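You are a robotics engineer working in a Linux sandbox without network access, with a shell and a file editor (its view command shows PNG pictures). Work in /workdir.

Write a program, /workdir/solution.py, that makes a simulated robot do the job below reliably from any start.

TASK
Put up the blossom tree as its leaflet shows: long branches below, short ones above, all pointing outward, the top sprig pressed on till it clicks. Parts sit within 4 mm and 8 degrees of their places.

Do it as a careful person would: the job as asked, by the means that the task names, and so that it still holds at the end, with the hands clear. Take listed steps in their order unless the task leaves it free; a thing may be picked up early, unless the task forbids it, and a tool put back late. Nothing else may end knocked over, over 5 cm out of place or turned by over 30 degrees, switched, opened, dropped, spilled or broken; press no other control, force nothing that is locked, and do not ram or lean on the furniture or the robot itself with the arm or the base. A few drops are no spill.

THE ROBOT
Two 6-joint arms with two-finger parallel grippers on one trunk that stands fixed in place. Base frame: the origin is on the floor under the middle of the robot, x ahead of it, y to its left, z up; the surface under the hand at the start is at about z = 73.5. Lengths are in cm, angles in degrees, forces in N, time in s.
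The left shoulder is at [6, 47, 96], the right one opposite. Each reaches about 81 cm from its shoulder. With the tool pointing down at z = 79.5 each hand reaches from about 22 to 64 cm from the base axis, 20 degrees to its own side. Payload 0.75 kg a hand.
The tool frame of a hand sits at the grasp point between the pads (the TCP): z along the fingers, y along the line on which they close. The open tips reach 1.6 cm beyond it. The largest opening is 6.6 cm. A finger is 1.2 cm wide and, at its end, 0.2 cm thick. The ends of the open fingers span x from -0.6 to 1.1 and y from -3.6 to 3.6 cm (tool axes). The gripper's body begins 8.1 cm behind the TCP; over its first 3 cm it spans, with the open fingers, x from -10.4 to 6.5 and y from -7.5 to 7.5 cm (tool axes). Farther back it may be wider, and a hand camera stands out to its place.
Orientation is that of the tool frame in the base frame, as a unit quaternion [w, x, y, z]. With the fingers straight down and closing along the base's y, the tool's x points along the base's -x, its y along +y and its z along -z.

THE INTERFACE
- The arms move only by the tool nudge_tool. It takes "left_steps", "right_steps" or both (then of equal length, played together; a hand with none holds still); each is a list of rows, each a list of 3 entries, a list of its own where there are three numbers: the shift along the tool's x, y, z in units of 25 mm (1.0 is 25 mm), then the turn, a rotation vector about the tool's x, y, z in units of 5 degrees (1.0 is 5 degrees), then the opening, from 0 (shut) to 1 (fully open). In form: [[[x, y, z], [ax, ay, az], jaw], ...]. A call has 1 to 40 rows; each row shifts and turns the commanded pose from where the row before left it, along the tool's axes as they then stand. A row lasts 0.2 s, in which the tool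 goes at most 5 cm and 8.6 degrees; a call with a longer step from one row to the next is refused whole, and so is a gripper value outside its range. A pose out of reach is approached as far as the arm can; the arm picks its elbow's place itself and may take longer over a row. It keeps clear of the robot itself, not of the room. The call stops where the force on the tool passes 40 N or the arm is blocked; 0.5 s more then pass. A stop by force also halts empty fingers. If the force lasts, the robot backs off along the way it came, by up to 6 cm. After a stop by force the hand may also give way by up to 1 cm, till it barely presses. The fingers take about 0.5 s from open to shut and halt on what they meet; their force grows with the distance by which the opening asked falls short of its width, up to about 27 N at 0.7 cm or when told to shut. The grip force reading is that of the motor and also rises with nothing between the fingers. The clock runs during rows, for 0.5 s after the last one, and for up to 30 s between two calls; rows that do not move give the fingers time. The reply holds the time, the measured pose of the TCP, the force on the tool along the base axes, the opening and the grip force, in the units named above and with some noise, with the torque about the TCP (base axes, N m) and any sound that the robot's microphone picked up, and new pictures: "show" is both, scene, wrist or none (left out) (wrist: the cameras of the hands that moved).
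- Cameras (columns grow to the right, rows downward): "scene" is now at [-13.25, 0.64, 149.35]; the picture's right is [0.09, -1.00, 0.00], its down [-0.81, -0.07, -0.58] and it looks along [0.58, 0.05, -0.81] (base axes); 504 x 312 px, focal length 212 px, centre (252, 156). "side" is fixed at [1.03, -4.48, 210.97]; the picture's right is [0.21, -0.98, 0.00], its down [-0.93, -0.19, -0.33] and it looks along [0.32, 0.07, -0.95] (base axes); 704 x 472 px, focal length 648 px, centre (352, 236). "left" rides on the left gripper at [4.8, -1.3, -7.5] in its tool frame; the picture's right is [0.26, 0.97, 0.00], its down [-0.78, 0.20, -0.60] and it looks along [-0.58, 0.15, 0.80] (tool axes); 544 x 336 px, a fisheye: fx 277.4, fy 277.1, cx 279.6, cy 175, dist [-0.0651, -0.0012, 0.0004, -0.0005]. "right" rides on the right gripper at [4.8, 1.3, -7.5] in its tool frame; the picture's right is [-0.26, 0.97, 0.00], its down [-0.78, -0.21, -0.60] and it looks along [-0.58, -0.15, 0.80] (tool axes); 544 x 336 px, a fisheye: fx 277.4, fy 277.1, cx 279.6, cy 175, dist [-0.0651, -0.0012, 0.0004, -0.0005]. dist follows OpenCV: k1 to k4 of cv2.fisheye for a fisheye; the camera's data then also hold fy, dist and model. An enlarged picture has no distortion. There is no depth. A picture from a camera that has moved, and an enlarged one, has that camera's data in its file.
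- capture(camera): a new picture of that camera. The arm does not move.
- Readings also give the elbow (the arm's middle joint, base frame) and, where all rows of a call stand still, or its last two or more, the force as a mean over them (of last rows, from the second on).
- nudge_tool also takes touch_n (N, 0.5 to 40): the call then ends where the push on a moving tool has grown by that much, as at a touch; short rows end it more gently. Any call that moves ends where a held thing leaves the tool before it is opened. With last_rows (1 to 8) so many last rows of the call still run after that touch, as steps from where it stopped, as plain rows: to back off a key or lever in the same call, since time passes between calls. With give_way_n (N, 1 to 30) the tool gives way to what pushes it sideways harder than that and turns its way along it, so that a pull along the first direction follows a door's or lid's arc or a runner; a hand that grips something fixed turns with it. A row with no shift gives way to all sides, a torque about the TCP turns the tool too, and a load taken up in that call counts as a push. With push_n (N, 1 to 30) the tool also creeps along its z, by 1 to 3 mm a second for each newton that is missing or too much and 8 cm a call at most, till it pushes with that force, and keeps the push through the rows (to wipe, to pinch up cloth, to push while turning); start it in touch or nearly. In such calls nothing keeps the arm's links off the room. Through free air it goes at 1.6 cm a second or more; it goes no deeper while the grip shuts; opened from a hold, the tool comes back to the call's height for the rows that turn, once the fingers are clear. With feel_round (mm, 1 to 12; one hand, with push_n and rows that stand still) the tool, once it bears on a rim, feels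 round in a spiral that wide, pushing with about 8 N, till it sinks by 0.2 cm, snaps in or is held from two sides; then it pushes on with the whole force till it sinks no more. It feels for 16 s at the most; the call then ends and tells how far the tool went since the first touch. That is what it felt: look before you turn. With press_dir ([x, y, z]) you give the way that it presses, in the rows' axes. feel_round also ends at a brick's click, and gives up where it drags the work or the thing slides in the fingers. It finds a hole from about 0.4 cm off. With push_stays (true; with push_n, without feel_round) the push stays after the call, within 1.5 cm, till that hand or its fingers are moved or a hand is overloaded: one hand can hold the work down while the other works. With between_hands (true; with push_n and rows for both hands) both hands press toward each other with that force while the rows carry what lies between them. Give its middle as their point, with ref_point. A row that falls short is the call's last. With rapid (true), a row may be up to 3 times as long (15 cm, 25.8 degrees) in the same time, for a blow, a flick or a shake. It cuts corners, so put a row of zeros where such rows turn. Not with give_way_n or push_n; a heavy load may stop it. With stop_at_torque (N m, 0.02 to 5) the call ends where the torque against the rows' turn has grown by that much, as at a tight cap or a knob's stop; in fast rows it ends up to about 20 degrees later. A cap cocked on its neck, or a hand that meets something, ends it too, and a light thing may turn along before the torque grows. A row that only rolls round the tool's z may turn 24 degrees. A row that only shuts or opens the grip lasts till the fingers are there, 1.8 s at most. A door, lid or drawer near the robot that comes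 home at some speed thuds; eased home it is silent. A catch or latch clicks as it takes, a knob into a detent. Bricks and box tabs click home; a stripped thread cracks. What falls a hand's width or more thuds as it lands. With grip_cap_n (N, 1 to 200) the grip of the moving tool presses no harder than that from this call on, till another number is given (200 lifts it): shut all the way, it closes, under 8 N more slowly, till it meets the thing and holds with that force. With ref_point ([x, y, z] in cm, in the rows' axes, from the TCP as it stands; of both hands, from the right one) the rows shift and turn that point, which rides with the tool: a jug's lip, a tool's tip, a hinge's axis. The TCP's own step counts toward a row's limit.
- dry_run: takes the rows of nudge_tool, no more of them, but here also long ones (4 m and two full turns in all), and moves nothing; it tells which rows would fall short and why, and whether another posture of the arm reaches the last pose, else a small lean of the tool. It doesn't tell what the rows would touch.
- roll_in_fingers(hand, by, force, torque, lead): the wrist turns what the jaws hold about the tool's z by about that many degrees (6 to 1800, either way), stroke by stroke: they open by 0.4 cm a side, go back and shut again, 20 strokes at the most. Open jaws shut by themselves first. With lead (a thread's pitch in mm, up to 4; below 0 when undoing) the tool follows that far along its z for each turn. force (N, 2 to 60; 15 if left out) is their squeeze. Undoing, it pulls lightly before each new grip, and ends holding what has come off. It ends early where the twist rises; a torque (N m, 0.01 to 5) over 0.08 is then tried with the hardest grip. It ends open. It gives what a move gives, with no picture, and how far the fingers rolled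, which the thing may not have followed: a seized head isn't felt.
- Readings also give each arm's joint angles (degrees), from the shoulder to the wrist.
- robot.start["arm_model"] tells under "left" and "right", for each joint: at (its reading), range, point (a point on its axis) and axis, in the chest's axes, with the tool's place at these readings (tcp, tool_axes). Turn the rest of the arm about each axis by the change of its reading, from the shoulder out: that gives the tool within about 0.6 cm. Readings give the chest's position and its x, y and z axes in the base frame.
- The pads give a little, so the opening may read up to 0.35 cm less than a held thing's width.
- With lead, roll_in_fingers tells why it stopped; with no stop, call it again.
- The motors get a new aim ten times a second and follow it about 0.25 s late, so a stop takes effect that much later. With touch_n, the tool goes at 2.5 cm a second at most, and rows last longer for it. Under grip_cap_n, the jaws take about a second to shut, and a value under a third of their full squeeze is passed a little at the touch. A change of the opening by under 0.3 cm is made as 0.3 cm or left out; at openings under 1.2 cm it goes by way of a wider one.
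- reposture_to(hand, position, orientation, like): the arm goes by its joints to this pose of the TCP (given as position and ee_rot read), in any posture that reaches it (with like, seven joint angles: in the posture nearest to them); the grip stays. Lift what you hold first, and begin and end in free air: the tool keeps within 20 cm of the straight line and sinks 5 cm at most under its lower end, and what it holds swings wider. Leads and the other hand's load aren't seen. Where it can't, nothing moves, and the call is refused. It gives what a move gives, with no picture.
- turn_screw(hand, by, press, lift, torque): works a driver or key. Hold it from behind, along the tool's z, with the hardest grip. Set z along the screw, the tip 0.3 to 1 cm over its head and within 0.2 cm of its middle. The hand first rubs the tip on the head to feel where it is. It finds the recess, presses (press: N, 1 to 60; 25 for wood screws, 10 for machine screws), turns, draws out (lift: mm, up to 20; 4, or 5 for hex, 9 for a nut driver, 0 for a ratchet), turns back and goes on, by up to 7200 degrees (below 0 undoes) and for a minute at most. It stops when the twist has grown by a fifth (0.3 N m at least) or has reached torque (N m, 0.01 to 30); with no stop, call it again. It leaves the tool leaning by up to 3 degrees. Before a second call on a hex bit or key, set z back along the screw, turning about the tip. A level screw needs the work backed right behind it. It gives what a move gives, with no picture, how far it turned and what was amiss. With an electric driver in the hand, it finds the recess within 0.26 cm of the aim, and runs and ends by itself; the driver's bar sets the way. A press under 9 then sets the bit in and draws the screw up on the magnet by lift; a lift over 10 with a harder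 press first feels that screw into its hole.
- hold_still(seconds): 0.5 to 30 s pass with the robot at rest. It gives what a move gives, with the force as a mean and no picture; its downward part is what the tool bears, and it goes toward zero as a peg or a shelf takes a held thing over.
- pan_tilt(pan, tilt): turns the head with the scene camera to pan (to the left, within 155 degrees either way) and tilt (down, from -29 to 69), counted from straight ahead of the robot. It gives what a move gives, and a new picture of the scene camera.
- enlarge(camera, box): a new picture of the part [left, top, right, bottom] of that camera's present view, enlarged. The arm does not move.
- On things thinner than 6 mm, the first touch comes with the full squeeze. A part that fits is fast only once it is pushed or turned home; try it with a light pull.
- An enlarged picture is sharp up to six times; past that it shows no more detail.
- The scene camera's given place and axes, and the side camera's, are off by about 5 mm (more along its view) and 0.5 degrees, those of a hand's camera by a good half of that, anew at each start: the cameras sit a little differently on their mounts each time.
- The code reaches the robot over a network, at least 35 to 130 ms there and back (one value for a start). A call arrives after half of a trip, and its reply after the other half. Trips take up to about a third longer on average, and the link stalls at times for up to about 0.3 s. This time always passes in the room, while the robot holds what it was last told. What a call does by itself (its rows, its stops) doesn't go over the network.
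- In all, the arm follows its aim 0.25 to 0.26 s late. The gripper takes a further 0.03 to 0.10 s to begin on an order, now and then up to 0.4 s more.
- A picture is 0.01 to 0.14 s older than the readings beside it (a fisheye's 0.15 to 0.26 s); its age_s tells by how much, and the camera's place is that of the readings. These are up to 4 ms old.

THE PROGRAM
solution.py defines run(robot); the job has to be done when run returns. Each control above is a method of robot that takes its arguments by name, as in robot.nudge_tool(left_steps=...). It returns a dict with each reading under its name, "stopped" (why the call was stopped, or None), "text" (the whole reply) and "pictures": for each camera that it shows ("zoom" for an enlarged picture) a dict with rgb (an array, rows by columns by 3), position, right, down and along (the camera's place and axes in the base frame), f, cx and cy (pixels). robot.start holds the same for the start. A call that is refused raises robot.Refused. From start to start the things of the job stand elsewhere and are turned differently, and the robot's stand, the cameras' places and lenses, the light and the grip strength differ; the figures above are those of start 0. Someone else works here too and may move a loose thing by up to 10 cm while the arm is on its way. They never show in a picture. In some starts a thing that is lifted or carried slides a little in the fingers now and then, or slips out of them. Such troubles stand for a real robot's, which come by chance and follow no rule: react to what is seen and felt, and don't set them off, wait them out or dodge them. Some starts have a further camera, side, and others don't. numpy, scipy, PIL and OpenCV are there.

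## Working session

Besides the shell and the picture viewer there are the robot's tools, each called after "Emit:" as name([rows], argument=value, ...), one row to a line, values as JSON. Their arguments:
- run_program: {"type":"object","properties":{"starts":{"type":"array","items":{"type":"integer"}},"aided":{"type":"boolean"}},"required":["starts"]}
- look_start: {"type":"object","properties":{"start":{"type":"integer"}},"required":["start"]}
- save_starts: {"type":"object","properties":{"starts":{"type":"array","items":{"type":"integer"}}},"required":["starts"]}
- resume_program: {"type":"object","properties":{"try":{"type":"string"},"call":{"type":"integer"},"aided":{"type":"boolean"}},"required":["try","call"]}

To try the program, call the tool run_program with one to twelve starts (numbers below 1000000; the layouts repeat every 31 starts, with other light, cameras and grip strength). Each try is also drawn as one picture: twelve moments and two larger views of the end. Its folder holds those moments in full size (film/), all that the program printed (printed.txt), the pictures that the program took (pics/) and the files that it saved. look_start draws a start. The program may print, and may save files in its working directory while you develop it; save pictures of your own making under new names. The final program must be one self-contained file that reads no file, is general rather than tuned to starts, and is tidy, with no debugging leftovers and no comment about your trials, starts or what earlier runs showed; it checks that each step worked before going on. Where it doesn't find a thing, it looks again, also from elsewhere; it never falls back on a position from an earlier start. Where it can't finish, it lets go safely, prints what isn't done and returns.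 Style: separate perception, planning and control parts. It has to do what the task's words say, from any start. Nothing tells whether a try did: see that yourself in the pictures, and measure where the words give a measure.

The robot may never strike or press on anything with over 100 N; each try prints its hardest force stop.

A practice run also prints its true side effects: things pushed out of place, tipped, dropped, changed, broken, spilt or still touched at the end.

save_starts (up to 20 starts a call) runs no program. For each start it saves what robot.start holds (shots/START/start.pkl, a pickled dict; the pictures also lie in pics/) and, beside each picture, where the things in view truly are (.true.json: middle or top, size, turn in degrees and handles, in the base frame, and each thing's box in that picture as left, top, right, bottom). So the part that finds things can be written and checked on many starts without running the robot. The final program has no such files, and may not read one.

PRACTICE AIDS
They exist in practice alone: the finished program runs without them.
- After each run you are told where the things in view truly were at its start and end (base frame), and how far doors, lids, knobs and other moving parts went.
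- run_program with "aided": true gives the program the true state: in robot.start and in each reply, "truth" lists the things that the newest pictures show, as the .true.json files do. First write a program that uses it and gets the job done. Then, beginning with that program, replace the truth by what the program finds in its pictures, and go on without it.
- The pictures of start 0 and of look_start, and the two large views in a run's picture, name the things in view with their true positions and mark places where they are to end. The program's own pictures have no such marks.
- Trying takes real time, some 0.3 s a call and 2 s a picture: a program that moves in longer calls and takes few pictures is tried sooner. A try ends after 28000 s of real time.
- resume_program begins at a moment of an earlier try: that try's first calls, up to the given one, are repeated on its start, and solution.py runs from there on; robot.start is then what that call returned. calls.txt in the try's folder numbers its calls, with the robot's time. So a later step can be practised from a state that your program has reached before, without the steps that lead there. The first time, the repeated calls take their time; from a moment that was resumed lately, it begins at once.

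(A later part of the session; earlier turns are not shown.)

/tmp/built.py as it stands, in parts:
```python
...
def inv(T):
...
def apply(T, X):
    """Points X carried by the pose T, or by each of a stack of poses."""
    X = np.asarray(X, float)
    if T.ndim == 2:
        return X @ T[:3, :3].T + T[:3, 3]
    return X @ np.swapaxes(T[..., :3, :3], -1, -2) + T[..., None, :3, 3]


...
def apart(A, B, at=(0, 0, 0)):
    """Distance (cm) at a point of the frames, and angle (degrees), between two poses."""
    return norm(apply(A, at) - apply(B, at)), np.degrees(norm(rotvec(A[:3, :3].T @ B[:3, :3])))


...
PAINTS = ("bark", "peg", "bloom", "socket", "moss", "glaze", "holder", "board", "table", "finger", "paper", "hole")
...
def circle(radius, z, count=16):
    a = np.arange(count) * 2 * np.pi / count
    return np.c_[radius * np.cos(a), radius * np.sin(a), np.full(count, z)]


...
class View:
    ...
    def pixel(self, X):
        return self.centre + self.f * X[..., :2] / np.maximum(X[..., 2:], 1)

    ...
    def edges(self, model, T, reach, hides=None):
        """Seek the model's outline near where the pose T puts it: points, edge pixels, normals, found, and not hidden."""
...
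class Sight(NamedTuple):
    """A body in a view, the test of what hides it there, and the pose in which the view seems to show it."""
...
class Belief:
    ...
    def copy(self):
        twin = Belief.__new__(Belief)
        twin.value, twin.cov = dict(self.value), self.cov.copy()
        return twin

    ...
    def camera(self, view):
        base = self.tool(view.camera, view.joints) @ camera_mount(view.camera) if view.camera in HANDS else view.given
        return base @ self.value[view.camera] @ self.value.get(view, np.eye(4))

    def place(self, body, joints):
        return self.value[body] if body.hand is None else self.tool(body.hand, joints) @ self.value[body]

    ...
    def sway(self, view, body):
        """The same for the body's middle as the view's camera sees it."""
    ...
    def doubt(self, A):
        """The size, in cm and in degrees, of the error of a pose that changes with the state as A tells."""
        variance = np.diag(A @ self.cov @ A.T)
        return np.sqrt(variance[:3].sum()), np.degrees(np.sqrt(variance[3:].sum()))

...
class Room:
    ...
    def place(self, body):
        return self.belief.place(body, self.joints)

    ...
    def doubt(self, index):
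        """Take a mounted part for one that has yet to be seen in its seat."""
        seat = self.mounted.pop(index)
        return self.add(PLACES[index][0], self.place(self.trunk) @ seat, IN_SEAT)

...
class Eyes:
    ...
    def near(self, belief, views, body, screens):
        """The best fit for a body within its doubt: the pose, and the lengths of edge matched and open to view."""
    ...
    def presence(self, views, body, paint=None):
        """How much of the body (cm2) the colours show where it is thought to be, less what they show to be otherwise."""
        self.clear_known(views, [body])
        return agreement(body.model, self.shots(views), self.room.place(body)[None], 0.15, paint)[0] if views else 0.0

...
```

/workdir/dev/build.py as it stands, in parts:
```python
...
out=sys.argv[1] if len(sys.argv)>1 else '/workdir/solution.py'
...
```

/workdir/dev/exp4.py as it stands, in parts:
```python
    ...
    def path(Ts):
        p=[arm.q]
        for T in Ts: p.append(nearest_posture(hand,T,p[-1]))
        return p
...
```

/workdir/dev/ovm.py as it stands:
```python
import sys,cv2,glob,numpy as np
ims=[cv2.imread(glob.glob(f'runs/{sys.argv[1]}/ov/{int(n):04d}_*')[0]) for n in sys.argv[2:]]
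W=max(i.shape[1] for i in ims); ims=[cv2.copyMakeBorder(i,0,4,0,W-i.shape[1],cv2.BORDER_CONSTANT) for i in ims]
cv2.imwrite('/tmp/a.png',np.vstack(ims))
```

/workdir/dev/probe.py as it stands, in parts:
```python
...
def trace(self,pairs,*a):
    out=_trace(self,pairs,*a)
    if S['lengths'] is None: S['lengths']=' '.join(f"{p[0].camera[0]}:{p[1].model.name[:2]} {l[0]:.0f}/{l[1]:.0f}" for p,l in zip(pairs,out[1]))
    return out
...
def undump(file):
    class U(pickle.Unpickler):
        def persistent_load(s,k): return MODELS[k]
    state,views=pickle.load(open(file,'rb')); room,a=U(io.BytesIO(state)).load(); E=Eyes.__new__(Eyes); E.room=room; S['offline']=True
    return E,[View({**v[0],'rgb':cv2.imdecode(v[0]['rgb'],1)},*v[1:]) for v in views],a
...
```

```bash
cd /workdir && sed -n 260,400p src/m_skills.py
```

```text
            self.let_go(pick.hand, pick.grasp)
            pot = room.place(room.trunk) @ inv(seat)
            room.belief.put(room.pot, upright([[*pot[:2, 3], height, yaw_of(pot)]])[0], SLID)
            room.belief.tie(room.trunk, room.pot, seat, STANDING)
        if not self.eyes.track(self.picture([pick.hand, "scene"], room.trunk), dict.fromkeys([room.trunk, room.pot], STANDING)):
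            raise Setback("the tree is not where it was slid to")

    def over(self, body, seat, height):
        """The tool pose that holds a part at that height over its seat."""
        return self.room.place(self.room.host(body.model)) @ seat @ shift(z=height) @ inv(self.room.belief.value[body])

    def offset(self, body, seat):
        """Where a part's tip is, from where it will be once the part is seated."""
        tip = TIPS[body.model.name]
        return apply(inv(self.room.place(self.room.host(body.model)) @ seat) @ self.room.place(body), tip) - tip

    def mouth(self, body, seat):
        return apply(self.room.place(self.room.host(body.model)) @ seat, TIPS[body.model.name]) + DEPTH[body.model.name] * UP

    def compare(self, body, seat):
        """Look at a part and its seat together, with all cameras; True if both were seen."""
        views = self.shoot([*HANDS, "scene"], self.mouth(body, seat) + UP, 10 if body.model is TRUNK else 6.5)
        if body.hand is None:
            return self.eyes.track_in_seat(views, body, seat)
        return self.eyes.track(views, {body: IN_HAND, self.room.host(body.model): STANDING})

    def attend(self, watcher, body, seat):
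        """Move a hand's camera about until a part and its seat are seen together; if they aren't, the arms' offsets are in doubt too."""
        mouth = self.mouth(body, seat)
        points, used = mouth + np.outer([-0.8, 0.2, 1.2, 2.2, 3.2][body.model is TRUNK:], UP), [unit(self.eyes.eye(OTHER[watcher])[:3, 3] - mouth)]
        for _ in range(3):
            self.face(watcher, points, used, distance=(14, 22), rise=(10, 50))
            if self.compare(body, seat):
                return
        for hand in HANDS:
            self.room.belief.loosen(("joints", hand), np.full(6, np.radians(0.5)))
        raise Setback(f"the {body.model.name} and its seat can't be made out together")

    def enter(self, body, seat):
        """From over its seat, lower a part's tip into the mouth; True if it went in."""
        arm, depth = self.arms[body.hand], DEPTH[body.model.name]
        high = self.over(body, seat, depth + 0.7)
        far, angle = apart(arm.tool, high)
        if far > 2.5 or angle > 12:
            raise Setback(f"the {body.model.name} or its seat has moved")
        arm.slide(high, 0.4, slack=2.0)
        if not self.compare(body, seat):
            self.attend(OTHER[body.hand], body, seat)
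        low = self.over(body, seat, depth + 0.3)
        arm.slide(low, 0.4, slack=2.0)
        arm.settle(low, UP, apply(self.room.belief.value[body], TIPS[body.model.name]), 0.07)
        for deep in (0.7, 1.2):
            arm.slide(self.over(body, seat, depth - deep), 0.3, rest=2, free=False, slack=2.0)
            self.compare(body, seat)
            if self.inside(body, seat, 0.3, 0.35) or not self.inside(body, seat, 0.1, 0.2):
                break
        return self.inside(body, seat, 0.3, 0.35)

    def inside(self, body, seat, deep, wide):
        """Whether a part's tip is that deep under the mouth of its seat, and within that distance of its axis."""
        offset = self.offset(body, seat)
        return offset[2] < DEPTH[body.model.name] - deep and norm(offset[:2]) < wide

    def push_home(self, body, seat):
        for height in (-0.15, -0.4, -0.7):
            self.arms[body.hand].slide(self.over(body, seat, height), 0.3, rest=2, free=False, slack=3.0)
            if self.offset(body, seat)[2] < 0.2:
                return
            self.compare(body, seat)

    def press(self, body, seat):
        """Press the sprig down, harder step by step and keeping it straight, till it clicks."""
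        arm, goal, lean = self.arms[body.hand], self.over(body, seat, 0), np.zeros(6)
        tip = self.room.place(body)[:3, 3]
        for force in PRESS_FORCES:
            sunk = -self.offset(body, seat)[2]
            if self.room.clicked or sunk > 0.7:
                break
            if force > LIGHT_GRIP:
                arm.grip(0, 1.2 * force)
            straight = nearest_posture(body.hand, shift(z=-sunk) @ goal, arm.q)
            lean += 0.7 * (straight - arm.q)
            arm.follow([arm.q, straight + lean], rest=3, free=False, force=(tip, -force * UP))
        arm.relax((tip, -2 * UP))

    def part_from(self, body, seat):
        """Let go of a part that stands in its seat; one that doesn't is lifted clear, so that it won't drag the tree along."""
        arm, rise = self.arms[body.hand], DEPTH[body.model.name] + HOVER + 0.4 - self.offset(body, seat)[2]
        if rise > 0.6 and not self.inside(body, seat, 0.6, 0.8):
            with suppress(Setback):
                arm.slide(shift(z=rise) @ arm.tool, 0.3, rest=2, free=False, slack=2.0)
            self.compare(body, seat)
        if self.inside(body, seat, 0.0, 0.8):
            body.sure, body.failures = False, 0
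            self.let_go(body.hand, body.grasp)

    def fix(self, body, seat):
        """Bring a held part into its seat and home, let go of it, and see that it sits."""
        room, hand = self.room, body.hand
        try:
            if not self.inside(body, seat, 0.3, 0.8) and not any(self.enter(body, seat) for _ in range(4)):
                raise Setback(f"the {body.model.name} does not go in")
            self.push_home(body, seat)
            if body.model is SPRIG and self.inside(body, seat, 0.6, 0.4):
                self.press(body, seat)
        finally:
            self.part_from(body, seat)
        if body.hand:
            raise Setback(f"the {body.model.name} does not go down")
        if not self.compare(body, seat):
            self.attend(OTHER[hand], body, seat)
        body.sure = True
        room.book()
        if room.lodging(body):
            raise Setback(f"the {body.model.name} is not home yet")

    def revisit(self, body, watcher):
        """See whether, and how deep, a part sits in the seat where it was last."""
        try:
            self.attend(watcher, body, self.room.lodging(body).seat)
        except Setback:
            body.failures += 1
            if body.failures > 2:
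                self.room.forget(body)
            raise
        body.sure = True
        self.room.book()

    def push_in(self, pick):
        """Grip a part that stands out of its seat, and bring it home."""
        seat = self.room.lodging(pick.body).seat
        pick.body.sure = False
        self.fetch(pick.hand, pick.body, pick.grasp, pick.posture)
        self.fix(pick.body, seat)

    def insert(self, body, seat, q):
        """Set a part into its seat, while the other hand's camera looks on."""
        self.go(body.hand, q, also=[nearest_posture(body.hand, self.over(body, seat, 0), q)])
        self.attend(OTHER[body.hand], body, seat)
        self.room.clicked = False
        self.fix(body, seat)
```

```bash
cd /workdir && show(){ awk -v a=$2 -v b=$3 '{n=substr($1,2)+0} n>=a && n<=b' runs/066_start$1/log.txt | grep -v "anchor\|seats\|best_put\|takes\|park\|retreat\|stand_clear" | cut -c1-150; }; echo 484; show 484 160 200; echo ...; show 484 298 378;  echo ...; show 484 728 760; echo 481; show 481 262 300; grep -n "^JOINT_LOW\|^JOINT_HIGH\|OVERTRAVEL =" src/*.py
```

```text
484
[161 315s]    obs l:tr 40/55 r:tr 57/63 s:tr 75/95 l:po 60/69 r:po 21/26 s:po 86/101 -> trunk 0.03cm 0.3d  pot 0.02cm 0.1d 
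[161 315s]    offset [0.03 0.01 2.14] [-0.2  0.1  0.1] F [0.8, 0.6, 0.8]
[162 319s]   part_from trunk 
[167 322s]   obs l:po 55/64 r:po 43/58 s:po 90/100 -> pot 0.01cm 0.1d 
[167 322s]   obs l:tr 59/93 r:tr 93/100 s:tr 82/105 -> trunk 0.03cm 0.1d 
[167 322s]   offset [ 0.01 -0.01  0.03] [-0.   0.1 -0. ] F None
[167 322s] ---- step long cpu 81
[167 322s] slide_tree trunk right site5 cost 4.6 
[170 346s]  obs r:tr 8/45 -> trunk LOST
[170 346s]  obs r:tr 9/47 -> trunk LOST
[170 346s]  SETBACK the trunk is not where it was
[172 359s] survey
[179 360s]  obs s:po 99/112 -> pot 0.16cm 0.2d 
[179 360s]  obs s:tr 85/113 -> trunk 0.09cm 0.2d 
[179 360s]  parts  sure 8 of 8
[179 360s] ---- step long cpu 98
[179 360s] slide_tree trunk right site5 cost 4.8 
[182 382s]  obs r:tr 8/45 -> trunk LOST
[182 382s]  obs r:tr 26/51 -> trunk LOST
[182 382s]  SETBACK the trunk is not where it was
[183 387s] survey
[190 388s]  obs s:po 87/97 -> pot 0.06cm 0.1d 
[190 388s]  obs s:tr 87/111 -> trunk 0.07cm 0.1d 
[190 388s]  parts  sure 8 of 8
[190 388s] ---- step long cpu 115
[190 388s] slide_tree trunk right site5 cost 4.8 
[193 409s]  obs r:tr 14/54 -> trunk LOST
[193 409s]  obs r:tr 10/48 -> trunk LOST
[194 411s]  settle 0.06 0.2d -> 0.06 0.2d in 0
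[195 413s]  slide come_up [ 0.05  0.1  -0.04] 0.1d F [-5.5, -3.4, 4.3]
[196 416s]  shut right 1.44 11.9
[197 417s]  shut right 1.42 30.2
[198 422s]  slide slide_tree [-0.06 -0.92 -0.18] 1.4d F [9.7, 4.5, -6.0]
[199 423s]  slide slide_tree [ 0.01 -1.57 -0.46] 2.2d F [13.0, 2.2, -5.5]
...
[300 580s]   obs l:tr 45/62 r:tr 79/87 s:tr 69/89 -> trunk 0.10cm 0.9d 
[300 580s]   obs l:lo 14/14 r:lo 13/16 s:lo 8/9 -> long 0.17cm 1.7d 
[300 580s]   offset [-0.04 -0.01  0.  ] [-0.2  1.7 -0.2] F None
[300 580s] ---- step long cpu 167
[300 580s] pick_up long left site0 cost 11.2
[303 587s]  obs l:lo 15/15 -> long 0.06cm 0.3d 
[304 589s]  settle 0.17 0.1d -> 0.17 0.1d in 0
[305 591s]  slide come_up [-0.15 -0.04 -0.03] 0.0d F [-8.0, 4.6, 3.0]
[306 594s]  shut left 1.32 12.3
[307 596s]  shut left 1.32 12.2
[307 596s]  draw_out long
[309 599s]   force left [13.3, -8.5, -4.4] follow
[310 600s]   force left [10.0, -9.2, -10.1] follow
[311 602s]   force left [7.6, -7.1, -14.0] follow
[311 602s]   SETBACK the left hand was held up on its way
[317 618s] survey
[324 619s]  obs s:po 73/92 -> pot 0.18cm 0.1d 
[324 619s]  obs s:tr 88/119 -> trunk 0.06cm 0.1d 
[324 619s]  parts lo[56 13]/12? sure 5 of 6
[324 619s] ---- step long cpu 171
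[324 619s] inspect long
[328 630s]  parts lo[55 13]/3 sure 6 of 6
[328 630s] pick_up long left site0 cost 12.9
[331 645s]  obs l:lo 13/14 -> long 0.09cm 0.2d 
[332 647s]  settle 0.12 0.1d -> 0.12 0.1d in 0
[333 648s]  slide come_up [ 0.06  0.16 -0.02] 0.3d F [-8.4, 6.2, 1.9]
[334 651s]  shut left 1.34 8.9
[335 654s]  shut left 1.32 11.5
[335 654s]  draw_out long
[336 655s]   force left [14.8, -11.2, -10.9] follow
[337 656s]   force left [19.9, -13.8, -13.9] follow
[338 657s]   force left [17.2, -13.5, -15.6] follow
[338 657s]   SETBACK the left hand was held up on its way
[342 666s] survey
[349 667s]  obs s:po 71/91 -> pot 0.21cm 0.3d 
[349 667s]  obs s:tr 88/120 -> trunk 0.19cm 0.3d 
[349 667s]  parts lo[55 13]/9? sure 5 of 6
[349 667s] ---- step long cpu 182
[349 667s] inspect long
[353 679s]  parts lo[55 13]/4 sure 6 of 6
[353 679s] pick_up long left site2 cost 14.9
[356 692s]  obs l:lo 12/14 -> long 0.17cm 0.9d 
[357 694s]  settle 0.07 0.4d -> 0.07 0.4d in 0
[358 696s]  slide come_up [-0.01 -0.03 -0.  ] 0.4d F [-6.6, 5.6, 2.5]
[359 699s]  shut left 0.92 17.5
[360 701s]  shut left 0.92 17.8
[360 701s]  draw_out long
[366 730s]   shut left 0.9 29.9
[366 730s]   measure long
[368 730s]    obs l:lo 6/8 s:lo 12/14 -> long 0.07cm 2.2d 
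[368 730s] ---- step long cpu 190
[368 730s] hand_over long site1 [41 47 86 90 47 -1] [ 39  35 129 -27 -59 -48]
[374 744s]  obs r:lo 21/24 l:lo 7/8 -> long 0.22cm 2.9d 
[375 746s]  settle 0.14 0.2d -> 0.14 0.2d in 0
[376 748s]  slide come_up [0.09 0.01 0.01] 0.4d F [-1.6, -3.5, 2.8]
[377 750s]  shut right 0.72 11.2
[378 752s]  shut right 0.72 11.1
...
[734 1410s]  obs l:sp 1/4 r:sp 2/5 s:sp 0/0 l:tr 29/35 r:tr 34/50 s:tr 16/23 -> sprig LOST trunk 0.04cm 0.1d 
[734 1410s]  obs l:sp 2/4 r:sp 2/5 s:sp 0/0 l:tr 29/35 r:tr 34/50 s:tr 16/23 -> sprig LOST trunk 0.04cm 0.1d 
[734 1410s]  offset [-0.01  0.15  2.09] [ 0.4 -0.  -0. ] F [-1.1, -1.2, 0.5]
[738 1417s]  obs l:sp 3/6 r:sp 2/9 s:sp 1/1 l:tr 39/49 r:tr 35/49 s:tr 16/21 -> sprig LOST trunk 0.02cm 0.1d 
[738 1417s]  obs l:sp 4/5 r:sp 2/6 s:sp 1/1 l:tr 39/49 r:tr 35/49 s:tr 16/21 -> sprig LOST trunk 0.02cm 0.1d 
[738 1417s]  offset [0.02 0.18 1.99] [ 0.4  0.1 -0. ] F [-1.2, -2.2, 1.7]
[742 1424s]  obs l:sp 3/6 r:sp 5/9 s:sp 0/1 l:tr 17/20 r:tr 35/50 s:tr 14/19 -> sprig LOST trunk 0.02cm 0.1d 
[742 1424s]  obs l:sp 4/6 r:sp 5/9 s:sp 1/1 l:tr 17/20 r:tr 35/50 s:tr 14/19 -> sprig 1.55cm 35.6d  trunk 0.02cm 0.0d 
[742 1424s]  offset [-0.09  0.81  2.22] [35.3  7.2  1.6] F [-0.2, -1.0, 0.0]
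[742 1424s]  fix sprig 
[742 1424s]   enter sprig 
[742 1424s]    SETBACK the sprig or its seat has moved
[742 1424s]   part_from sprig 
[743 1429s]  shut right 2.0 13.7
[747 1442s] survey
[754 1444s]  obs s:po 61/76 -> pot 0.13cm 0.3d 
[754 1444s]  obs s:tr 66/105 -> trunk 0.06cm 0.3d 
[754 1444s]  parts sp[ 37 -17]/85? sure 0 of 1
[754 1444s] ---- step sprig cpu 272
[754 1444s] measure sprig
[756 1444s]  obs r:sp 5/10 s:sp 0/0 -> sprig LOST
[756 1444s]  obs r:sp 7/15 s:sp 0/0 -> sprig LOST
[760 1451s]  obs l:sp 6/7 r:sp 7/8 s:sp 0/0 -> sprig 0.61cm 16.4d 
[760 1451s] lay_down sprig
481
[266 508s]   obs l:tr 45/51 r:tr 32/35 s:tr 73/85 -> trunk 0.03cm 0.2d 
[266 508s]   obs l:lo 15/16 r:lo 14/15 s:lo 13/15 -> long 0.16cm 2.0d 
[266 508s]   offset [-0.05 -0.02  0.04] [-1.   1.7 -0. ] F None
[266 508s] ---- step long cpu 125
[266 508s] pick_up long left site0 cost 5.7
[269 517s]  obs l:lo 11/14 -> long 0.38cm 3.5d 
[270 518s]  settle 0.12 0.5d -> 0.12 0.5d in 0
[271 520s]  slide come_up [ 0.13  0.08 -0.01] 0.3d F [-10.6, 9.2, 2.1]
[272 523s]  shut left 1.34 9.6
[273 525s]  shut left 1.34 9.5
[273 525s]  draw_out long
[274 526s]   force left [15.0, -12.5, -6.5] follow
[275 528s]   force left [19.8, -15.0, -12.6] follow
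[276 529s]   SETBACK the left hand was held up on its way
[281 541s] survey
[291 542s]  obs s:po 79/93 -> pot 0.03cm 0.2d 
[291 542s]  obs s:tr 92/116 -> trunk 0.07cm 0.2d 
[291 542s]  parts lo[54 16]/4? sure 4 of 5
[291 542s] ---- step long cpu 130
[291 542s] inspect long
[295 554s]  parts lo[54 16]/1 sure 5 of 5
[295 554s] pick_up long left site0 cost 13.3
[298 564s]  obs l:lo 12/14 -> long 0.17cm 2.0d 
[299 566s]  settle 0.09 0.2d -> 0.09 0.2d in 0
[300 567s]  slide come_up [ 0.16  0.19 -0.1 ] 0.2d F [-9.7, 7.4, 1.5]
src/b_arm.py:8:JOINT_LOW = np.radians([-171, -100, 27, -170, -100, -170])
src/b_arm.py:9:JOINT_HIGH = np.radians([171, 68, 165, 170, 121, 170])
src/k_control.py:11:MOST_EXTRA, OVERTRAVEL = np.radians(1.2), np.radians([2, 2, 5, 2, 2, 2])
```

```bash
cd /workdir && dev/py dev/ovm.py 066_start484 170 182 193 2>&1 | tail -3; ls runs/066_start484/dump | head -30 | tr '\n' ' '; grep -n "def track" -B1 -A22 src/j_eyes.py | sed -n 1,50p; grep -n "def observe" -A40 src/j_eyes.py
```

```text
0011_parts.pkl 0037_parts.pkl 0041_parts.pkl 0045_parts.pkl 0049_parts.pkl 0053_parts.pkl 0057_parts.pkl 0065_parts.pkl 0069_parts.pkl 0073_parts.pkl 0077_parts.pkl 0079_parts.pkl 0081_parts.pkl 0083_parts.pkl 0085_parts.pkl 0089_parts.pkl 0093_parts.pkl 0102_parts.pkl 0117_parts.pkl 0121_parts.pkl 0170_lost.pkl 0179_parts.pkl 0182_lost.pkl 0190_parts.pkl 0193_lost.pkl 0207_lost.pkl 0324_parts.pkl 0328_parts.pkl 0349_parts.pkl 0353_parts.pkl 160-
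161:    def track(self, views, doubts):
162-        """Observe bodies that may each have moved by some doubt, or by much more if need be; True if all were seen."""
163-        before = self.room.belief
164-        seen = list(doubts)
165-        for _ in range(2):
166-            self.room.belief = before.copy()
167-            for body, sigma in doubts.items():
168-                self.room.belief.loosen(body, sigma * (1 if body in seen else 4), body.grasp.point if body.hand else None)
169-            seen = self.observe(views, *doubts)
170-            if len(seen) == len(doubts):
171-                return True
172-        return False
173-
174:    def track_in_seat(self, views, body, seat):
175-        """Observe a part that has been let go in a seat, where only its height is in doubt; True if it was seen there."""
176-        host = self.room.host(body.model)
177-        if not self.track(views, {host: STANDING}):
178-            return False
179-        self.room.belief.tie(body, host, seat, IN_SEAT)
180-        return bool(self.observe(views, body))
181-
182-    def presence(self, views, body, paint=None):
183-        """How much of the body (cm2) the colours show where it is thought to be, less what they show to be otherwise."""
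184-        self.clear_known(views, [body])
185-        return agreement(body.model, self.shots(views), self.room.place(body)[None], 0.15, paint)[0] if views else 0.0
186-
187-    def check_tree(self, views):
188-        """Doubt the mounted parts that the colours speak against."""
189-        room = self.room
190-        for index, seat in list(room.mounted.items()):
191-            part = room.doubt(index)
192-            if self.presence(views, part) > -2:
193-                room.mounted[index] = seat
194-                room.forget(part)
195-
196-    def board_guess(self, view):
140:    def observe(self, views, *bodies):
141-        """Refine the poses of bodies from views; returns those that were found where they were thought to be."""
142-        room, sights, open_ = self.room, [], 0.0
143-        if not views:
144-            return []
145-        for body in bodies:
146-            body.form = body.model
147-            if body.model is SPRIG and body.hand:
148-                body.form = SPRIG.squeezed(room.belief.value[body][1, :3], min((room.openings[body.hand] + 0.1) / CAP_WIDTH, 1))
149-        for body in bodies:
150-            screens = self.screens(views, [body])
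151-            guess, lengths = self.near(room.belief, views, body, screens)
152-            sights += [Sight(view, body, hides, guess) for view, hides in zip(views, screens)]
153-            open_ += lengths[1] * len(views)
154-        fit = self.reconcile(room.belief, sights)
155-        if len(views) > 1 and fit[0] < GOOD_MATCH * open_:
156-            second = self.reconcile_singly(sights)
157-            fit = second if second[0] > max(1.1 * fit[0], GOOD_MATCH * open_) else fit
158-        room.belief = fit[1]
159-        return [body for body in bodies if any(sight.body is body for sight in fit[2])]
160-
161-    def track(self, views, doubts):
162-        """Observe bodies that may each have moved by some doubt, or by much more if need be; True if all were seen."""
163-        before = self.room.belief
164-        seen = list(doubts)
165-        for _ in range(2):
166-            self.room.belief = before.copy()
167-            for body, sigma in doubts.items():
168-                self.room.belief.loosen(body, sigma * (1 if body in seen else 4), body.grasp.point if body.hand else None)
169-            seen = self.observe(views, *doubts)
170-            if len(seen) == len(doubts):
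171-                return True
172-        return False
173-
174-    def track_in_seat(self, views, body, seat):
175-        """Observe a part that has been let go in a seat, where only its height is in doubt; True if it was seen there."""
176-        host = self.room.host(body.model)
177-        if not self.track(views, {host: STANDING}):
178-            return False
179-        self.room.belief.tie(body, host, seat, IN_SEAT)
180-        return bool(self.observe(views, body))
```

View /tmp/a.png

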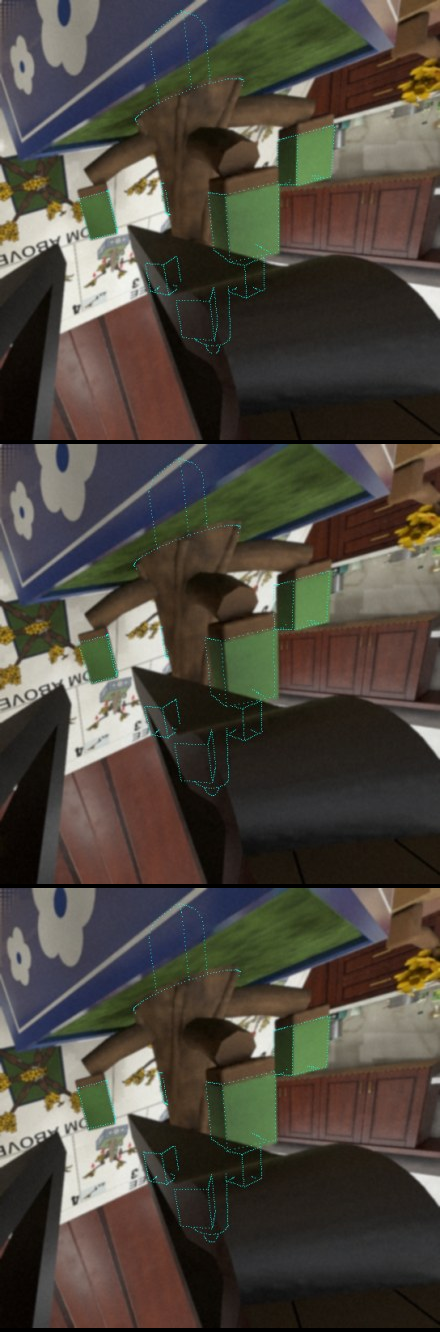

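```bash
cd /workdir && sed -n 62,139p src/j_eyes.py; sed -n 139,185p src/g_world.py
```

```text
        size = (centre - centres.min(0) + tiles[0]["rgb"].shape[1::-1]).astype(int)
        rgb = np.zeros((size[1], size[0], 3), np.uint8)
        for tile, offset in zip(tiles, centre - centres):
            cv2.warpAffine(tile["rgb"], np.c_[np.eye(2), offset], size.tolist(), rgb, cv2.INTER_LINEAR, cv2.BORDER_TRANSPARENT)
        return self.view("scene", {**tiles[0], "rgb": rgb, "cx": centre[0], "cy": centre[1]}, 98)

    def shots(self, views):
        return [(view, self.room.belief.camera(view)) for view in views]

    def fronts(self, view, without):
        """What may stand in front of a thing in this view."""
        return self.room.things(without, view.joints) + self.room.limbs(HANDS, view.joints, view.openings)

    def screens(self, views, without):
        return [view.screen(self.fronts(view, without) + [(BLOCKS, self.room.place(self.room.board))], camera) for view, camera in self.shots(views)]

    def best_fit(self, views, guesses, screens, prior=None):
        """Of guesses (model, pose), the one whose edges and colours suit best: score, model, pose, and edge lengths."""
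        shots, fits = self.shots(views), []
        for model, T in guesses:
            T, (matched, open_) = snap(model, shots, T, screens)
            score = agreement(model, shots, T[None], 0.15)[0] + 0.5 * matched - 0.15 * open_ + (prior or self.gravity(model))(T[None])[0]
            fits.append((score, model, T, np.array([matched, open_])))
        return max(fits, key=lambda fit: fit[0])

    def polish(self, views, fit, screens):
        """Try small changes of a fit whose edges don't suit closely."""
        for _ in range(3):
            _, model, T, (matched, open_) = fit
            if matched < CLOSE_MATCH * open_:
                tried = jiggle(np.repeat(T[None], 6, 0), model.shape.middle, RANDOM.normal(size=(6, 6)) * spread(0.2, 3))
                fit = max(fit, self.best_fit(views, [(model, guess) for guess in tried], screens), key=lambda fit: fit[0])
        return fit

    def near(self, belief, views, body, screens):
        """The best fit for a body within its doubt: the pose, and the lengths of edge matched and open to view."""
        model, T = body.form, belief.place(body, views[-1].joints)
        middle, A = apply(T, model.shape.middle), belief.sway(views[-1], body)
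        doubt = A @ belief.cov @ A.T + np.diag(spread(0.06, 0.4) ** 2)
        firmness = np.linalg.inv(doubt)

        def prior(poses):
            d = np.c_[apply(poses, [model.shape.middle])[:, 0] - middle, rotvec(poses[:, :3, :3] @ T[:3, :3].T)]
            return -0.4 * np.sqrt(np.einsum("ni,ij,nj->n", d, firmness, d) + 4)

        fit = self.best_fit(views, [(model, T)], screens, prior)
        if fit[3][0] < CLOSE_MATCH * fit[3][1]:
            for view, camera in self.shots(views):
                view.uncover()
                view.cover(self.fronts(view, [body]), camera, apply(inv(camera), middle)[2] - 1, -0.05)
            steps = RANDOM.multivariate_normal(np.zeros(6), doubt, 2000) * RANDOM.uniform(0, 2, (2000, 1))
            poses = jiggle(np.repeat(T[None], len(steps), 0), model.shape.middle, steps)
            poses, _ = climb(model, self.shots(views), poses, prior, np.minimum(np.sqrt(np.diag(doubt)), spread(0.5, 9)), 15)
            fit = max(fit, self.best_fit(views, [(model, guess) for guess in poses[:3]], screens, prior), key=lambda fit: fit[0])
        return fit[2:]

    def reconcile(self, belief, sights):
        """Fit the belief to those of the sights that agree: the length of edge that they match, the belief, and these sights."""
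        while sights:
            fitted, lengths = belief.trace(sights)
            good = (lengths[:, 0] > 0.35 * lengths[:, 1]) & (lengths[:, 0] > 1)
            for body in {sight.body for sight in sights}:
                own = np.array([sight.body is body for sight in sights])
                matched, open_ = lengths[own].sum(0)
                good &= ~own | (matched > max(GOOD_MATCH * open_, LEAST_EDGE[body.model.name]))
            if good.all():
                return lengths[:, 0].sum(), fitted, sights
            sights = [sight for sight, keep in zip(sights, good) if keep]
        return 0.0, belief, []

    def reconcile_singly(self, sights):
        """The same where the arms may stand farther off than thought, so that each camera has to find the things by itself."""
        belief = self.room.belief.copy()
        for hand in HANDS:
            belief.loosen(("joints", hand), np.full(6, np.radians(0.3)))
        fits = [(sight, *self.near(belief, [sight.view], sight.body, [sight.hides])) for sight in sights]
        return self.reconcile(belief, [sight._replace(guess=T) for sight, T, (matched, open_) in fits if matched > GOOD_MATCH * open_])

    def trace(self, sights):
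        """Fit outlines to the edges that lie at the sights' guesses, and then to those within a shrinking reach.

        Returns the new belief, and for each sight the lengths of edge matched and open to view."""
        new = self.copy()
        views = list(dict.fromkeys(sight.view for sight in sights))
        for view in views:
            new.put(view, np.eye(4), SHOT_SLACK)
        prior, total = np.linalg.inv(new.cov), np.zeros(len(new.cov))
        for reach in (None, 0.2, 0.12, 0.08):
            marks = [view.edges(body.form, inv(new.camera(view)) @ (new.place(body, view.joints) if reach else guess), reach or 0.1, hides)
                     for view, body, hides, guess in sights]
            for _ in range(3 if reach else 4):
                H, g, lengths = prior.copy(), prior @ total, []
                for (view, body, _, _), mark in zip(sights, marks):
                    h, slope, length = edge_terms(view, new.camera(view), new.place(body, view.joints), body.model, mark, reach or np.inf)
                    A = new.sway(view, body)
                    H, g, lengths = H + A.T @ h @ A, g + A.T @ slope, lengths + [length]
                step = -np.linalg.solve(H, g)
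                new.nudge(step)
                total += step
        new.cov = np.linalg.inv(H)
        for view in views:
            new.drop(view)
        return new, np.array(lengths)


class Room:
    """All that is known: the belief, the things, how far the tree is built, and the arms' latest readings."""

    def __init__(self):
        self.belief, self.joints, self.openings = Belief(), {}, {}
        self.board, self.pot, self.trunk = Body(BOARD), Body(POT), Body(TRUNK)
        self.parts, self.mounted, self.planted, self.clicked = [], {}, False, False

    def known(self, body):
        return body in self.belief.value

    def place(self, body):
        return self.belief.place(body, self.joints)

    def middle(self, body):
        return apply(self.place(body), body.model.shape.middle)

    def posture(self, hand):
        return self.joints[hand] + self.belief.value["joints", hand]
```

```bash
cd /workdir && cat > dev/q.py <<'EOF'
import sys; sys.path[:0]=['/workdir/dev','/workdir/src']
import probe
from probe import *
probe.log=lambda *a:None
for n in ('0170','0182','0193','0207'):
    E,views,bodies=undump(f'runs/066_start484/dump/{n}_lost.pkl'); R=E.room
    for b in bodies:
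        screens=E.screens(views,[b]); guess,l=E.near(R.belief,views,b,screens)
        prior=R.belief.place(b,views[0].joints)
        print(n,b.model.name,[v.camera for v in views],'guess off',np.round(apart(guess,prior,b.model.shape.middle),2),l,'doubt',np.round(R.belief.doubt(R.belief.sway(views[0],b)),2))
        for g in (guess,prior):
            B=R.belief.copy(); out=B.trace([Sight(v,b,h,g) for v,h in zip(views,screens)]); print('   ',np.round(out[1],1).tolist())
        print('   presence',[round(float(E.presence(views,b,p)),1) for p in (None,'bloom')])
EOF
dev/py dev/q.py
```

```text
0170 trunk ['right'] guess off [ 0.75 10.32] [ 7.43 47.15] doubt [ 1.39 10.4 ]
    [[8.7, 47.5]]
    [[26.9, 53.2]]
   presence [0.4, 0.0]
0182 trunk ['right'] guess off [0.84 7.77] [ 8.56 45.51] doubt [ 1.43 10.4 ]
    [[8.7, 44.5]]
    [[26.4, 51.6]]
   presence [0.4, 0.0]
0193 trunk ['right'] guess off [0.73 9.68] [ 8.65 47.28] doubt [ 1.44 10.4 ]
    [[9.7, 47.8]]
    [[26.7, 52.7]]
   presence [0.5, 0.0]
0207 trunk ['right'] guess off [0.59 8.3 ] [ 9.29 44.41] doubt [ 1.39 10.39]
    [[10.6, 44.3]]
    [[29.6, 52.3]]
   presence [6.4, 0.0]
```

```bash
cd /workdir && sed -n 140,246p src/n_job.py; grep -n "GOOD_MATCH.*=\|LEAST_EDGE =" src/*.py | head -3; grep -n "^def snap" -A22 src/f_vision.py
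```

```text
    def deliver(self, body):
        """Bring a held part a step nearer to its place; one that has no way there is laid down."""
        room, planner = self.room, self.planner
        body.failures += 1
        if body.model is not room.due() or body.failures > 4:
            return self.lay_down(body)
        if not body.sure:
            self.measure(body)
        seats = planner.seats(body.model)
        cost, seat, q = (np.inf, None, None) if body.grasp.rough or on_peg(body.model, body.grasp.point) else planner.best_put(body, seats)
        if cost > HAND_OVER:
            takes = planner.takes(body, planner.outlook(body.model, seats, [body]))
            for k in np.argsort(takes)[:6]:
                grasp = grasps_for(body.model).each[k]
                if takes[k] + 0.5 < min(cost, 2 * DETOUR) and (meeting := planner.meeting(body, grasp)):
                    return self.hand_over(body, grasp, *meeting)
        planner.dead_ends = 0 if np.isfinite(cost) else planner.dead_ends + 1
        return self.lay_down(body) if planner.dead_ends else self.insert(body, seat, q)

    def advance(self):
        """Take the next step."""
        room = self.room
        self.calibrate()
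        self.take_stock()
        missing, lodged = room.missing(), next((body for body in [room.trunk] + room.parts if room.lodging(body)), None)
        if missing & {POT, TRUNK}:
            self.search(missing & {POT, TRUNK})
        elif room.held():
            self.deliver(room.held())
        elif lodged and lodged.sure:
            self.push_in(self.planner.firm_pick(lodged))
        elif lodged:
            self.revisit(lodged, self.nearer_hand(room.middle(lodged)))
        elif self.must_search(missing):
            self.search(missing)
        elif room.due():
            self.take_next()

    def take_next(self):
        room, planner = self.room, self.planner
        pick, aside = planner.next_pick()
        if not pick.body:
            raise Setback(f"no {room.due().name} can be got at")
        if pick.stroke is not None:
            planner.pokes_left, planner.misses, self.surveyed = planner.pokes_left - 1, [], False
            return self.poke(pick)
        if aside and pick.body is room.trunk:
            planner.slides_left, planner.dead_ends = planner.slides_left - 1, 0
            return self.slide_tree(pick, planner.slide.leg)
        self.pick_up(pick)
        if aside:
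            self.lay_down(pick.body)

    def finished(self):
        """Whether the tree stands complete; a part that still lies about casts doubt on those of its kind on the tree."""
        room = self.room
        if room.due() or not room.parts or self.recounts == MOST_RECOUNTS:
            return not room.due()
        self.recounts += 1
        self.take_stock()
        for index in list(room.mounted):
            if any(part.sure and part.model is PLACES[index][0] for part in room.parts):
                room.doubt(index)
        return False

    def work(self):
        """Go on until a fresh look shows the tree standing; after a setback, stand clear and look again."""
        room, setbacks = self.room, 0
        for _ in range(MOST_STEPS):
            try:
                if not (self.surveyed and room.due()):
                    if room.known(room.board):
                        self.stand_clear()
                    self.survey()
                    if self.finished():
                        return
                self.advance()
            except MISHAPS as setback:
                print(f"Setback: {setback}.")
                setbacks, self.surveyed = setbacks + 1, False
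                if setbacks == MOST_SETBACKS:
                    break
        raise Impasse("too many attempts")

    def give_up(self):
        """Lay down what is held, take the hands away, and tell what isn't done."""
        room = self.room
        for hand in HANDS if room.known(room.board) else ():
            with suppress(*MISHAPS):
                if room.load(hand):
                    self.lay_down(room.load(hand))
                self.retreat(hand)
                self.park(hand)
        undone = ["trunk"] * (not room.planted) + [model.name for index, (model, _) in enumerate(PLACES) if index not in room.mounted]
        print("Not mounted:", ", ".join(undone))


def run(robot):
    job = Job(robot)
    try:
        job.swing_aside()
        job.work()
        print("The tree stands, and the sprig has clicked on.")
    except (Impasse, *MISHAPS) as reason:
        print(f"Giving up: {reason}.")
        job.give_up()
src/j_eyes.py:4:GOOD_MATCH, CLOSE_MATCH = 0.55, 0.78
src/j_eyes.py:5:LEAST_EDGE = {"pot": 25, "trunk": 20, "long": 4.5, "short": 4.0, "sprig": 2.5}
173:def snap(model, shots, T, screens, reaches=(0.45, 0.3, 0.2, 0.12, 0.08)):
174-    """Pull a pose onto the edges in the shots (view, camera pose); also gives the lengths matched and open to view."""
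175-    tether, total = np.diag(spread(0.2, 5) ** -2), np.zeros(6)
176-    for reach in reaches:
177-        marks = [view.edges(model, inv(camera) @ T, reach, hides) for (view, camera), hides in zip(shots, screens)]
178-        for _ in range(2):
179-            H, g, lengths = map(sum, zip(*(edge_terms(view, camera, T, model, m, reach) for (view, camera), m in zip(shots, marks))))
180-            step = -np.linalg.solve(H + tether, g + tether @ total)
181-            T, total = moved(T, step, apply(T, model.shape.middle)), total + step
182-    return T, lengths / len(shots)
183-
184-
185-def agreement(model, shots, T, blur, paint=None):
186-    """How well (cm2) the colours in the shots, or just one, suit the model at each pose of a stack."""
187-    points, layers, weights = model.looks
188-    total = np.zeros(len(T))
189-    for view, camera in shots:
190-        for first in range(0, len(T), 2000):
191-            M = (inv(camera) @ T[first:first + 2000]).astype(np.float32)
192-            toward = -(apply(M, [model.shape.middle]) @ M[:, :3, :3])[:, 0]
193-            side = (toward @ model.SIDES.T).argmax(1)
194-            X = points[side] @ np.swapaxes(M[:, :3, :3], 1, 2) + M[:, None, :3, 3]
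195-            uv = view.centre.astype(np.float32) + np.float32(view.f) * X[..., :2] / np.maximum(X[..., 2:], 1)
```

```bash
cd /workdir && grep -n "    def edges" -A32 src/f_vision.py; grep -n "    def screen" -A22 src/f_vision.py; grep -n "^def edge_terms" -A22 src/f_vision.py
```

```text
125:    def edges(self, model, T, reach, hides=None):
126-        """Seek the model's outline near where the pose T puts it: points, edge pixels, normals, found, and not hidden."""
127-        X, along, outward, paint = model.outline(inv(T)[:3, 3], EDGE_SPACING / self.scale)
128-        Y = apply(T, X)
129-        uv = self.pixel(Y)
130-        keep = self.holds(uv, 5) & (Y[:, 2] > 3)
131-        if hides and keep.any():
132-            keep &= ~hides(Y)
133-        X, along, outward, paint, uv = X[keep], along[keep], outward[keep], paint[keep, None], uv[keep]
134-        if not len(X):
135-            return X, uv, uv, keep[:0], keep[:0]
136-        tangent = unit(self.pixel(apply(T, X + 0.01 * along)) - uv)
137-        normal = tangent[:, ::-1] * [-1, 1]
138-        out = np.sign(((self.pixel(apply(T, X + 0.01 * outward)) - uv) * normal).sum(1))
139-        normal *= np.where(out < 0, -1, 1)[:, None]
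140-        reach = round(max(2, reach * self.scale))
141-        s = np.arange(-reach - 1, reach + 1.01, 0.5)
142-        spots = uv[:, None] + normal[:, None] * s[:, None]
143-        profile = sum(sample(self.smooth, spots + k * tangent[:, None]) for k in (-1.5, 0, 1.5)) / 3
144-        slope = (profile[:, 2:] - profile[:, :-2]) / (profile.mean((1, 2))[:, None, None] + 10)
145-        grey = slope.mean(2)
146-        strength = np.sqrt(grey ** 2 + 4 * ((slope - grey[..., None]) ** 2).sum(2))
147-        a, b, c, s, spots = strength[:, :-2], strength[:, 1:-1], strength[:, 2:], s[2:-2], spots[:, 2:-2]
148-        beside = [spots + k * normal[:, None] * max(2.0, 0.1 * self.scale) for k in (-1, 1)]
149-        inner, outer = (self.read(self.chance, paint, at) for at in beside)
150-        suits = np.where(out[:, None] == 0, np.minimum(inner, outer), inner * (1 - 0.5 * outer))
151-        suits = np.where(paint == PAINTS.index("hole"), grey[:, 1:-1] > 0, suits)
152-        finger, bloom = (np.maximum(*(self.read(self.chance, PAINTS.index(name), at) for at in beside)) for name in ("finger", "bloom"))
153-        hidden = (finger > 0.5) & (inner < 0.5) | (bloom > 0.5)
154-        score = ((b > a) & (b >= c) & (b > 0.025) & ~hidden) * np.minimum(b, 0.15) * (0.15 + suits) * np.exp(-(s / reach) ** 2)
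155-        i, k = np.arange(len(X)), score.argmax(1)
156-        offset = s[k] + 0.25 * np.clip((a - c)[i, k] / np.minimum((a - 2 * b + c)[i, k], -1e-9), -2, 2)
157-        return X, uv + normal * offset[:, None], normal, (score[i, k] > 0) & (suits[i, k] > 0.08), ~hidden[:, len(s) // 2]
96:    def screen(self, things, camera):
97-        """A test of which points, in the camera's frame, lie behind or inside the things."""
98-        depth = self.depth(things, camera, -0.05)[None]
99-
100-        def hides(Y):
101-            inside = clearance(things, np.c_[apply(camera, Y), np.zeros(len(Y))][:, None], 0.0) < -0.15
102-            return inside | (self.read(depth, 0, self.pixel(Y)[None])[0] < Y[:, 2] - 0.3)
103-        return hides
104-
105-    def uncover(self):
106-        self.covered, self.maps = np.zeros(self.chance.shape[1:], bool), {}
107-
108-    def cover(self, things, camera, nearer_than=900, swell=0.25):
109-        """Take the pixels of things already known out of the search."""
110-        self.covered, self.maps = self.covered | (self.depth(things, camera, swell) < nearer_than), {}
111-
112-    def evidence(self, blur):
113-        """Maps of how well each pixel suits a point of each paint of the kit, then a point beside that paint."""
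114-        if blur not in self.maps:
115-            hidden = self.layer("finger") + 0.6 * self.layer("bloom") + 0.6 * self.layer("hole")
116-            stack = np.concatenate([np.minimum(2 * self.chance[:KIT_PAINTS] - 1 + hidden, 1), -self.chance[:KIT_PAINTS]])
117-            stack[PAINTS.index("peg")] += 0.7 * self.layer("holder")
118-            stack[:, self.covered] = 0
160:def edge_terms(view, camera, T, model, marks, reach):
161-    """Normal equations for the thing's pose from the edge points found; and the lengths (cm) matched and open to view."""
162-    X, edge, normal, found, open_ = marks
163-    Y = apply(inv(camera) @ T, X)
164-    miss = ((view.pixel(Y) - edge) * normal).sum(1) * Y[:, 2] / view.f
165-    slope = np.c_[normal, -(normal * Y[:, :2]).sum(1) / Y[:, 2]] @ camera[:3, :3].T
166-    J = np.c_[slope, np.cross((X - model.shape.middle) @ T[:3, :3].T, slope)]
167-    length, blur = EDGE_SPACING / view.scale, 1 / view.scale
168-    weight = found * length / (0.02 ** 2 + (0.3 * blur) ** 2) / (1 + (miss / max(0.4 * reach, 0.8 * blur)) ** 2) ** 2
169-    matched = found & open_ & (np.abs(miss) < max(CLOSE_ENOUGH, 0.8 * blur))
170-    return (J.T * weight) @ J, (J.T * weight) @ miss, length * np.array([matched.sum(), open_.sum()])
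171-
172-
173-def snap(model, shots, T, screens, reaches=(0.45, 0.3, 0.2, 0.12, 0.08)):
174-    """Pull a pose onto the edges in the shots (view, camera pose); also gives the lengths matched and open to view."""
175-    tether, total = np.diag(spread(0.2, 5) ** -2), np.zeros(6)
176-    for reach in reaches:
177-        marks = [view.edges(model, inv(camera) @ T, reach, hides) for (view, camera), hides in zip(shots, screens)]
178-        for _ in range(2):
179-            H, g, lengths = map(sum, zip(*(edge_terms(view, camera, T, model, m, reach) for (view, camera), m in zip(shots, marks))))
180-            step = -np.linalg.solve(H + tether, g + tether @ total)
181-            T, total = moved(T, step, apply(T, model.shape.middle)), total + step
182-    return T, lengths / len(shots)
```

```bash
cd /workdir && cat > dev/q.py <<'EOF'
import sys; sys.path[:0]=['/workdir/dev','/workdir/src']
import probe
from probe import *
probe.log=lambda *a:None
E,views,bodies=undump('runs/066_start484/dump/0170_lost.pkl'); R=E.room; b=bodies[0]; v=views[0]
h=E.screens(views,[b])[0]; T=inv(R.belief.camera(v))@R.belief.place(b,v.joints)
X,edge,normal,found,open_=v.edges(b.model,T,0.12,h)
im=cv2.resize(v.smooth[:,:,::-1].astype(np.uint8),None,fx=1.5,fy=1.5); uv=v.pixel(apply(T,X))*1.5
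for u,f,o in zip(uv,found,open_): cv2.circle(im,(int(u[0]),int(u[1])),2,(0,255,0) if f and o else (0,0,255) if o else (255,0,0),-1)
lab=v.chance.argmax(0); cols=np.random.default_rng(3).integers(40,255,(len(v.chance),3)).astype(np.uint8)
L=cv2.resize(cols[lab],im.shape[1::-1],interpolation=cv2.INTER_NEAREST)
for k,n in enumerate(PAINTS): cv2.rectangle(L,(0,18*k),(90,18*k+18),cols[k].tolist(),-1); cv2.putText(L,n,(2,18*k+14),0,0.5,(0,0,0))
cv2.imwrite('/tmp/a.png',np.hstack([im,L])); print(im.shape,PAINTS)
EOF
dev/py dev/q.py
```

```text
(816, 816, 3) ('bark', 'peg', 'bloom', 'socket', 'moss', 'glaze', 'holder', 'board', 'table', 'finger', 'paper', 'hole')
```

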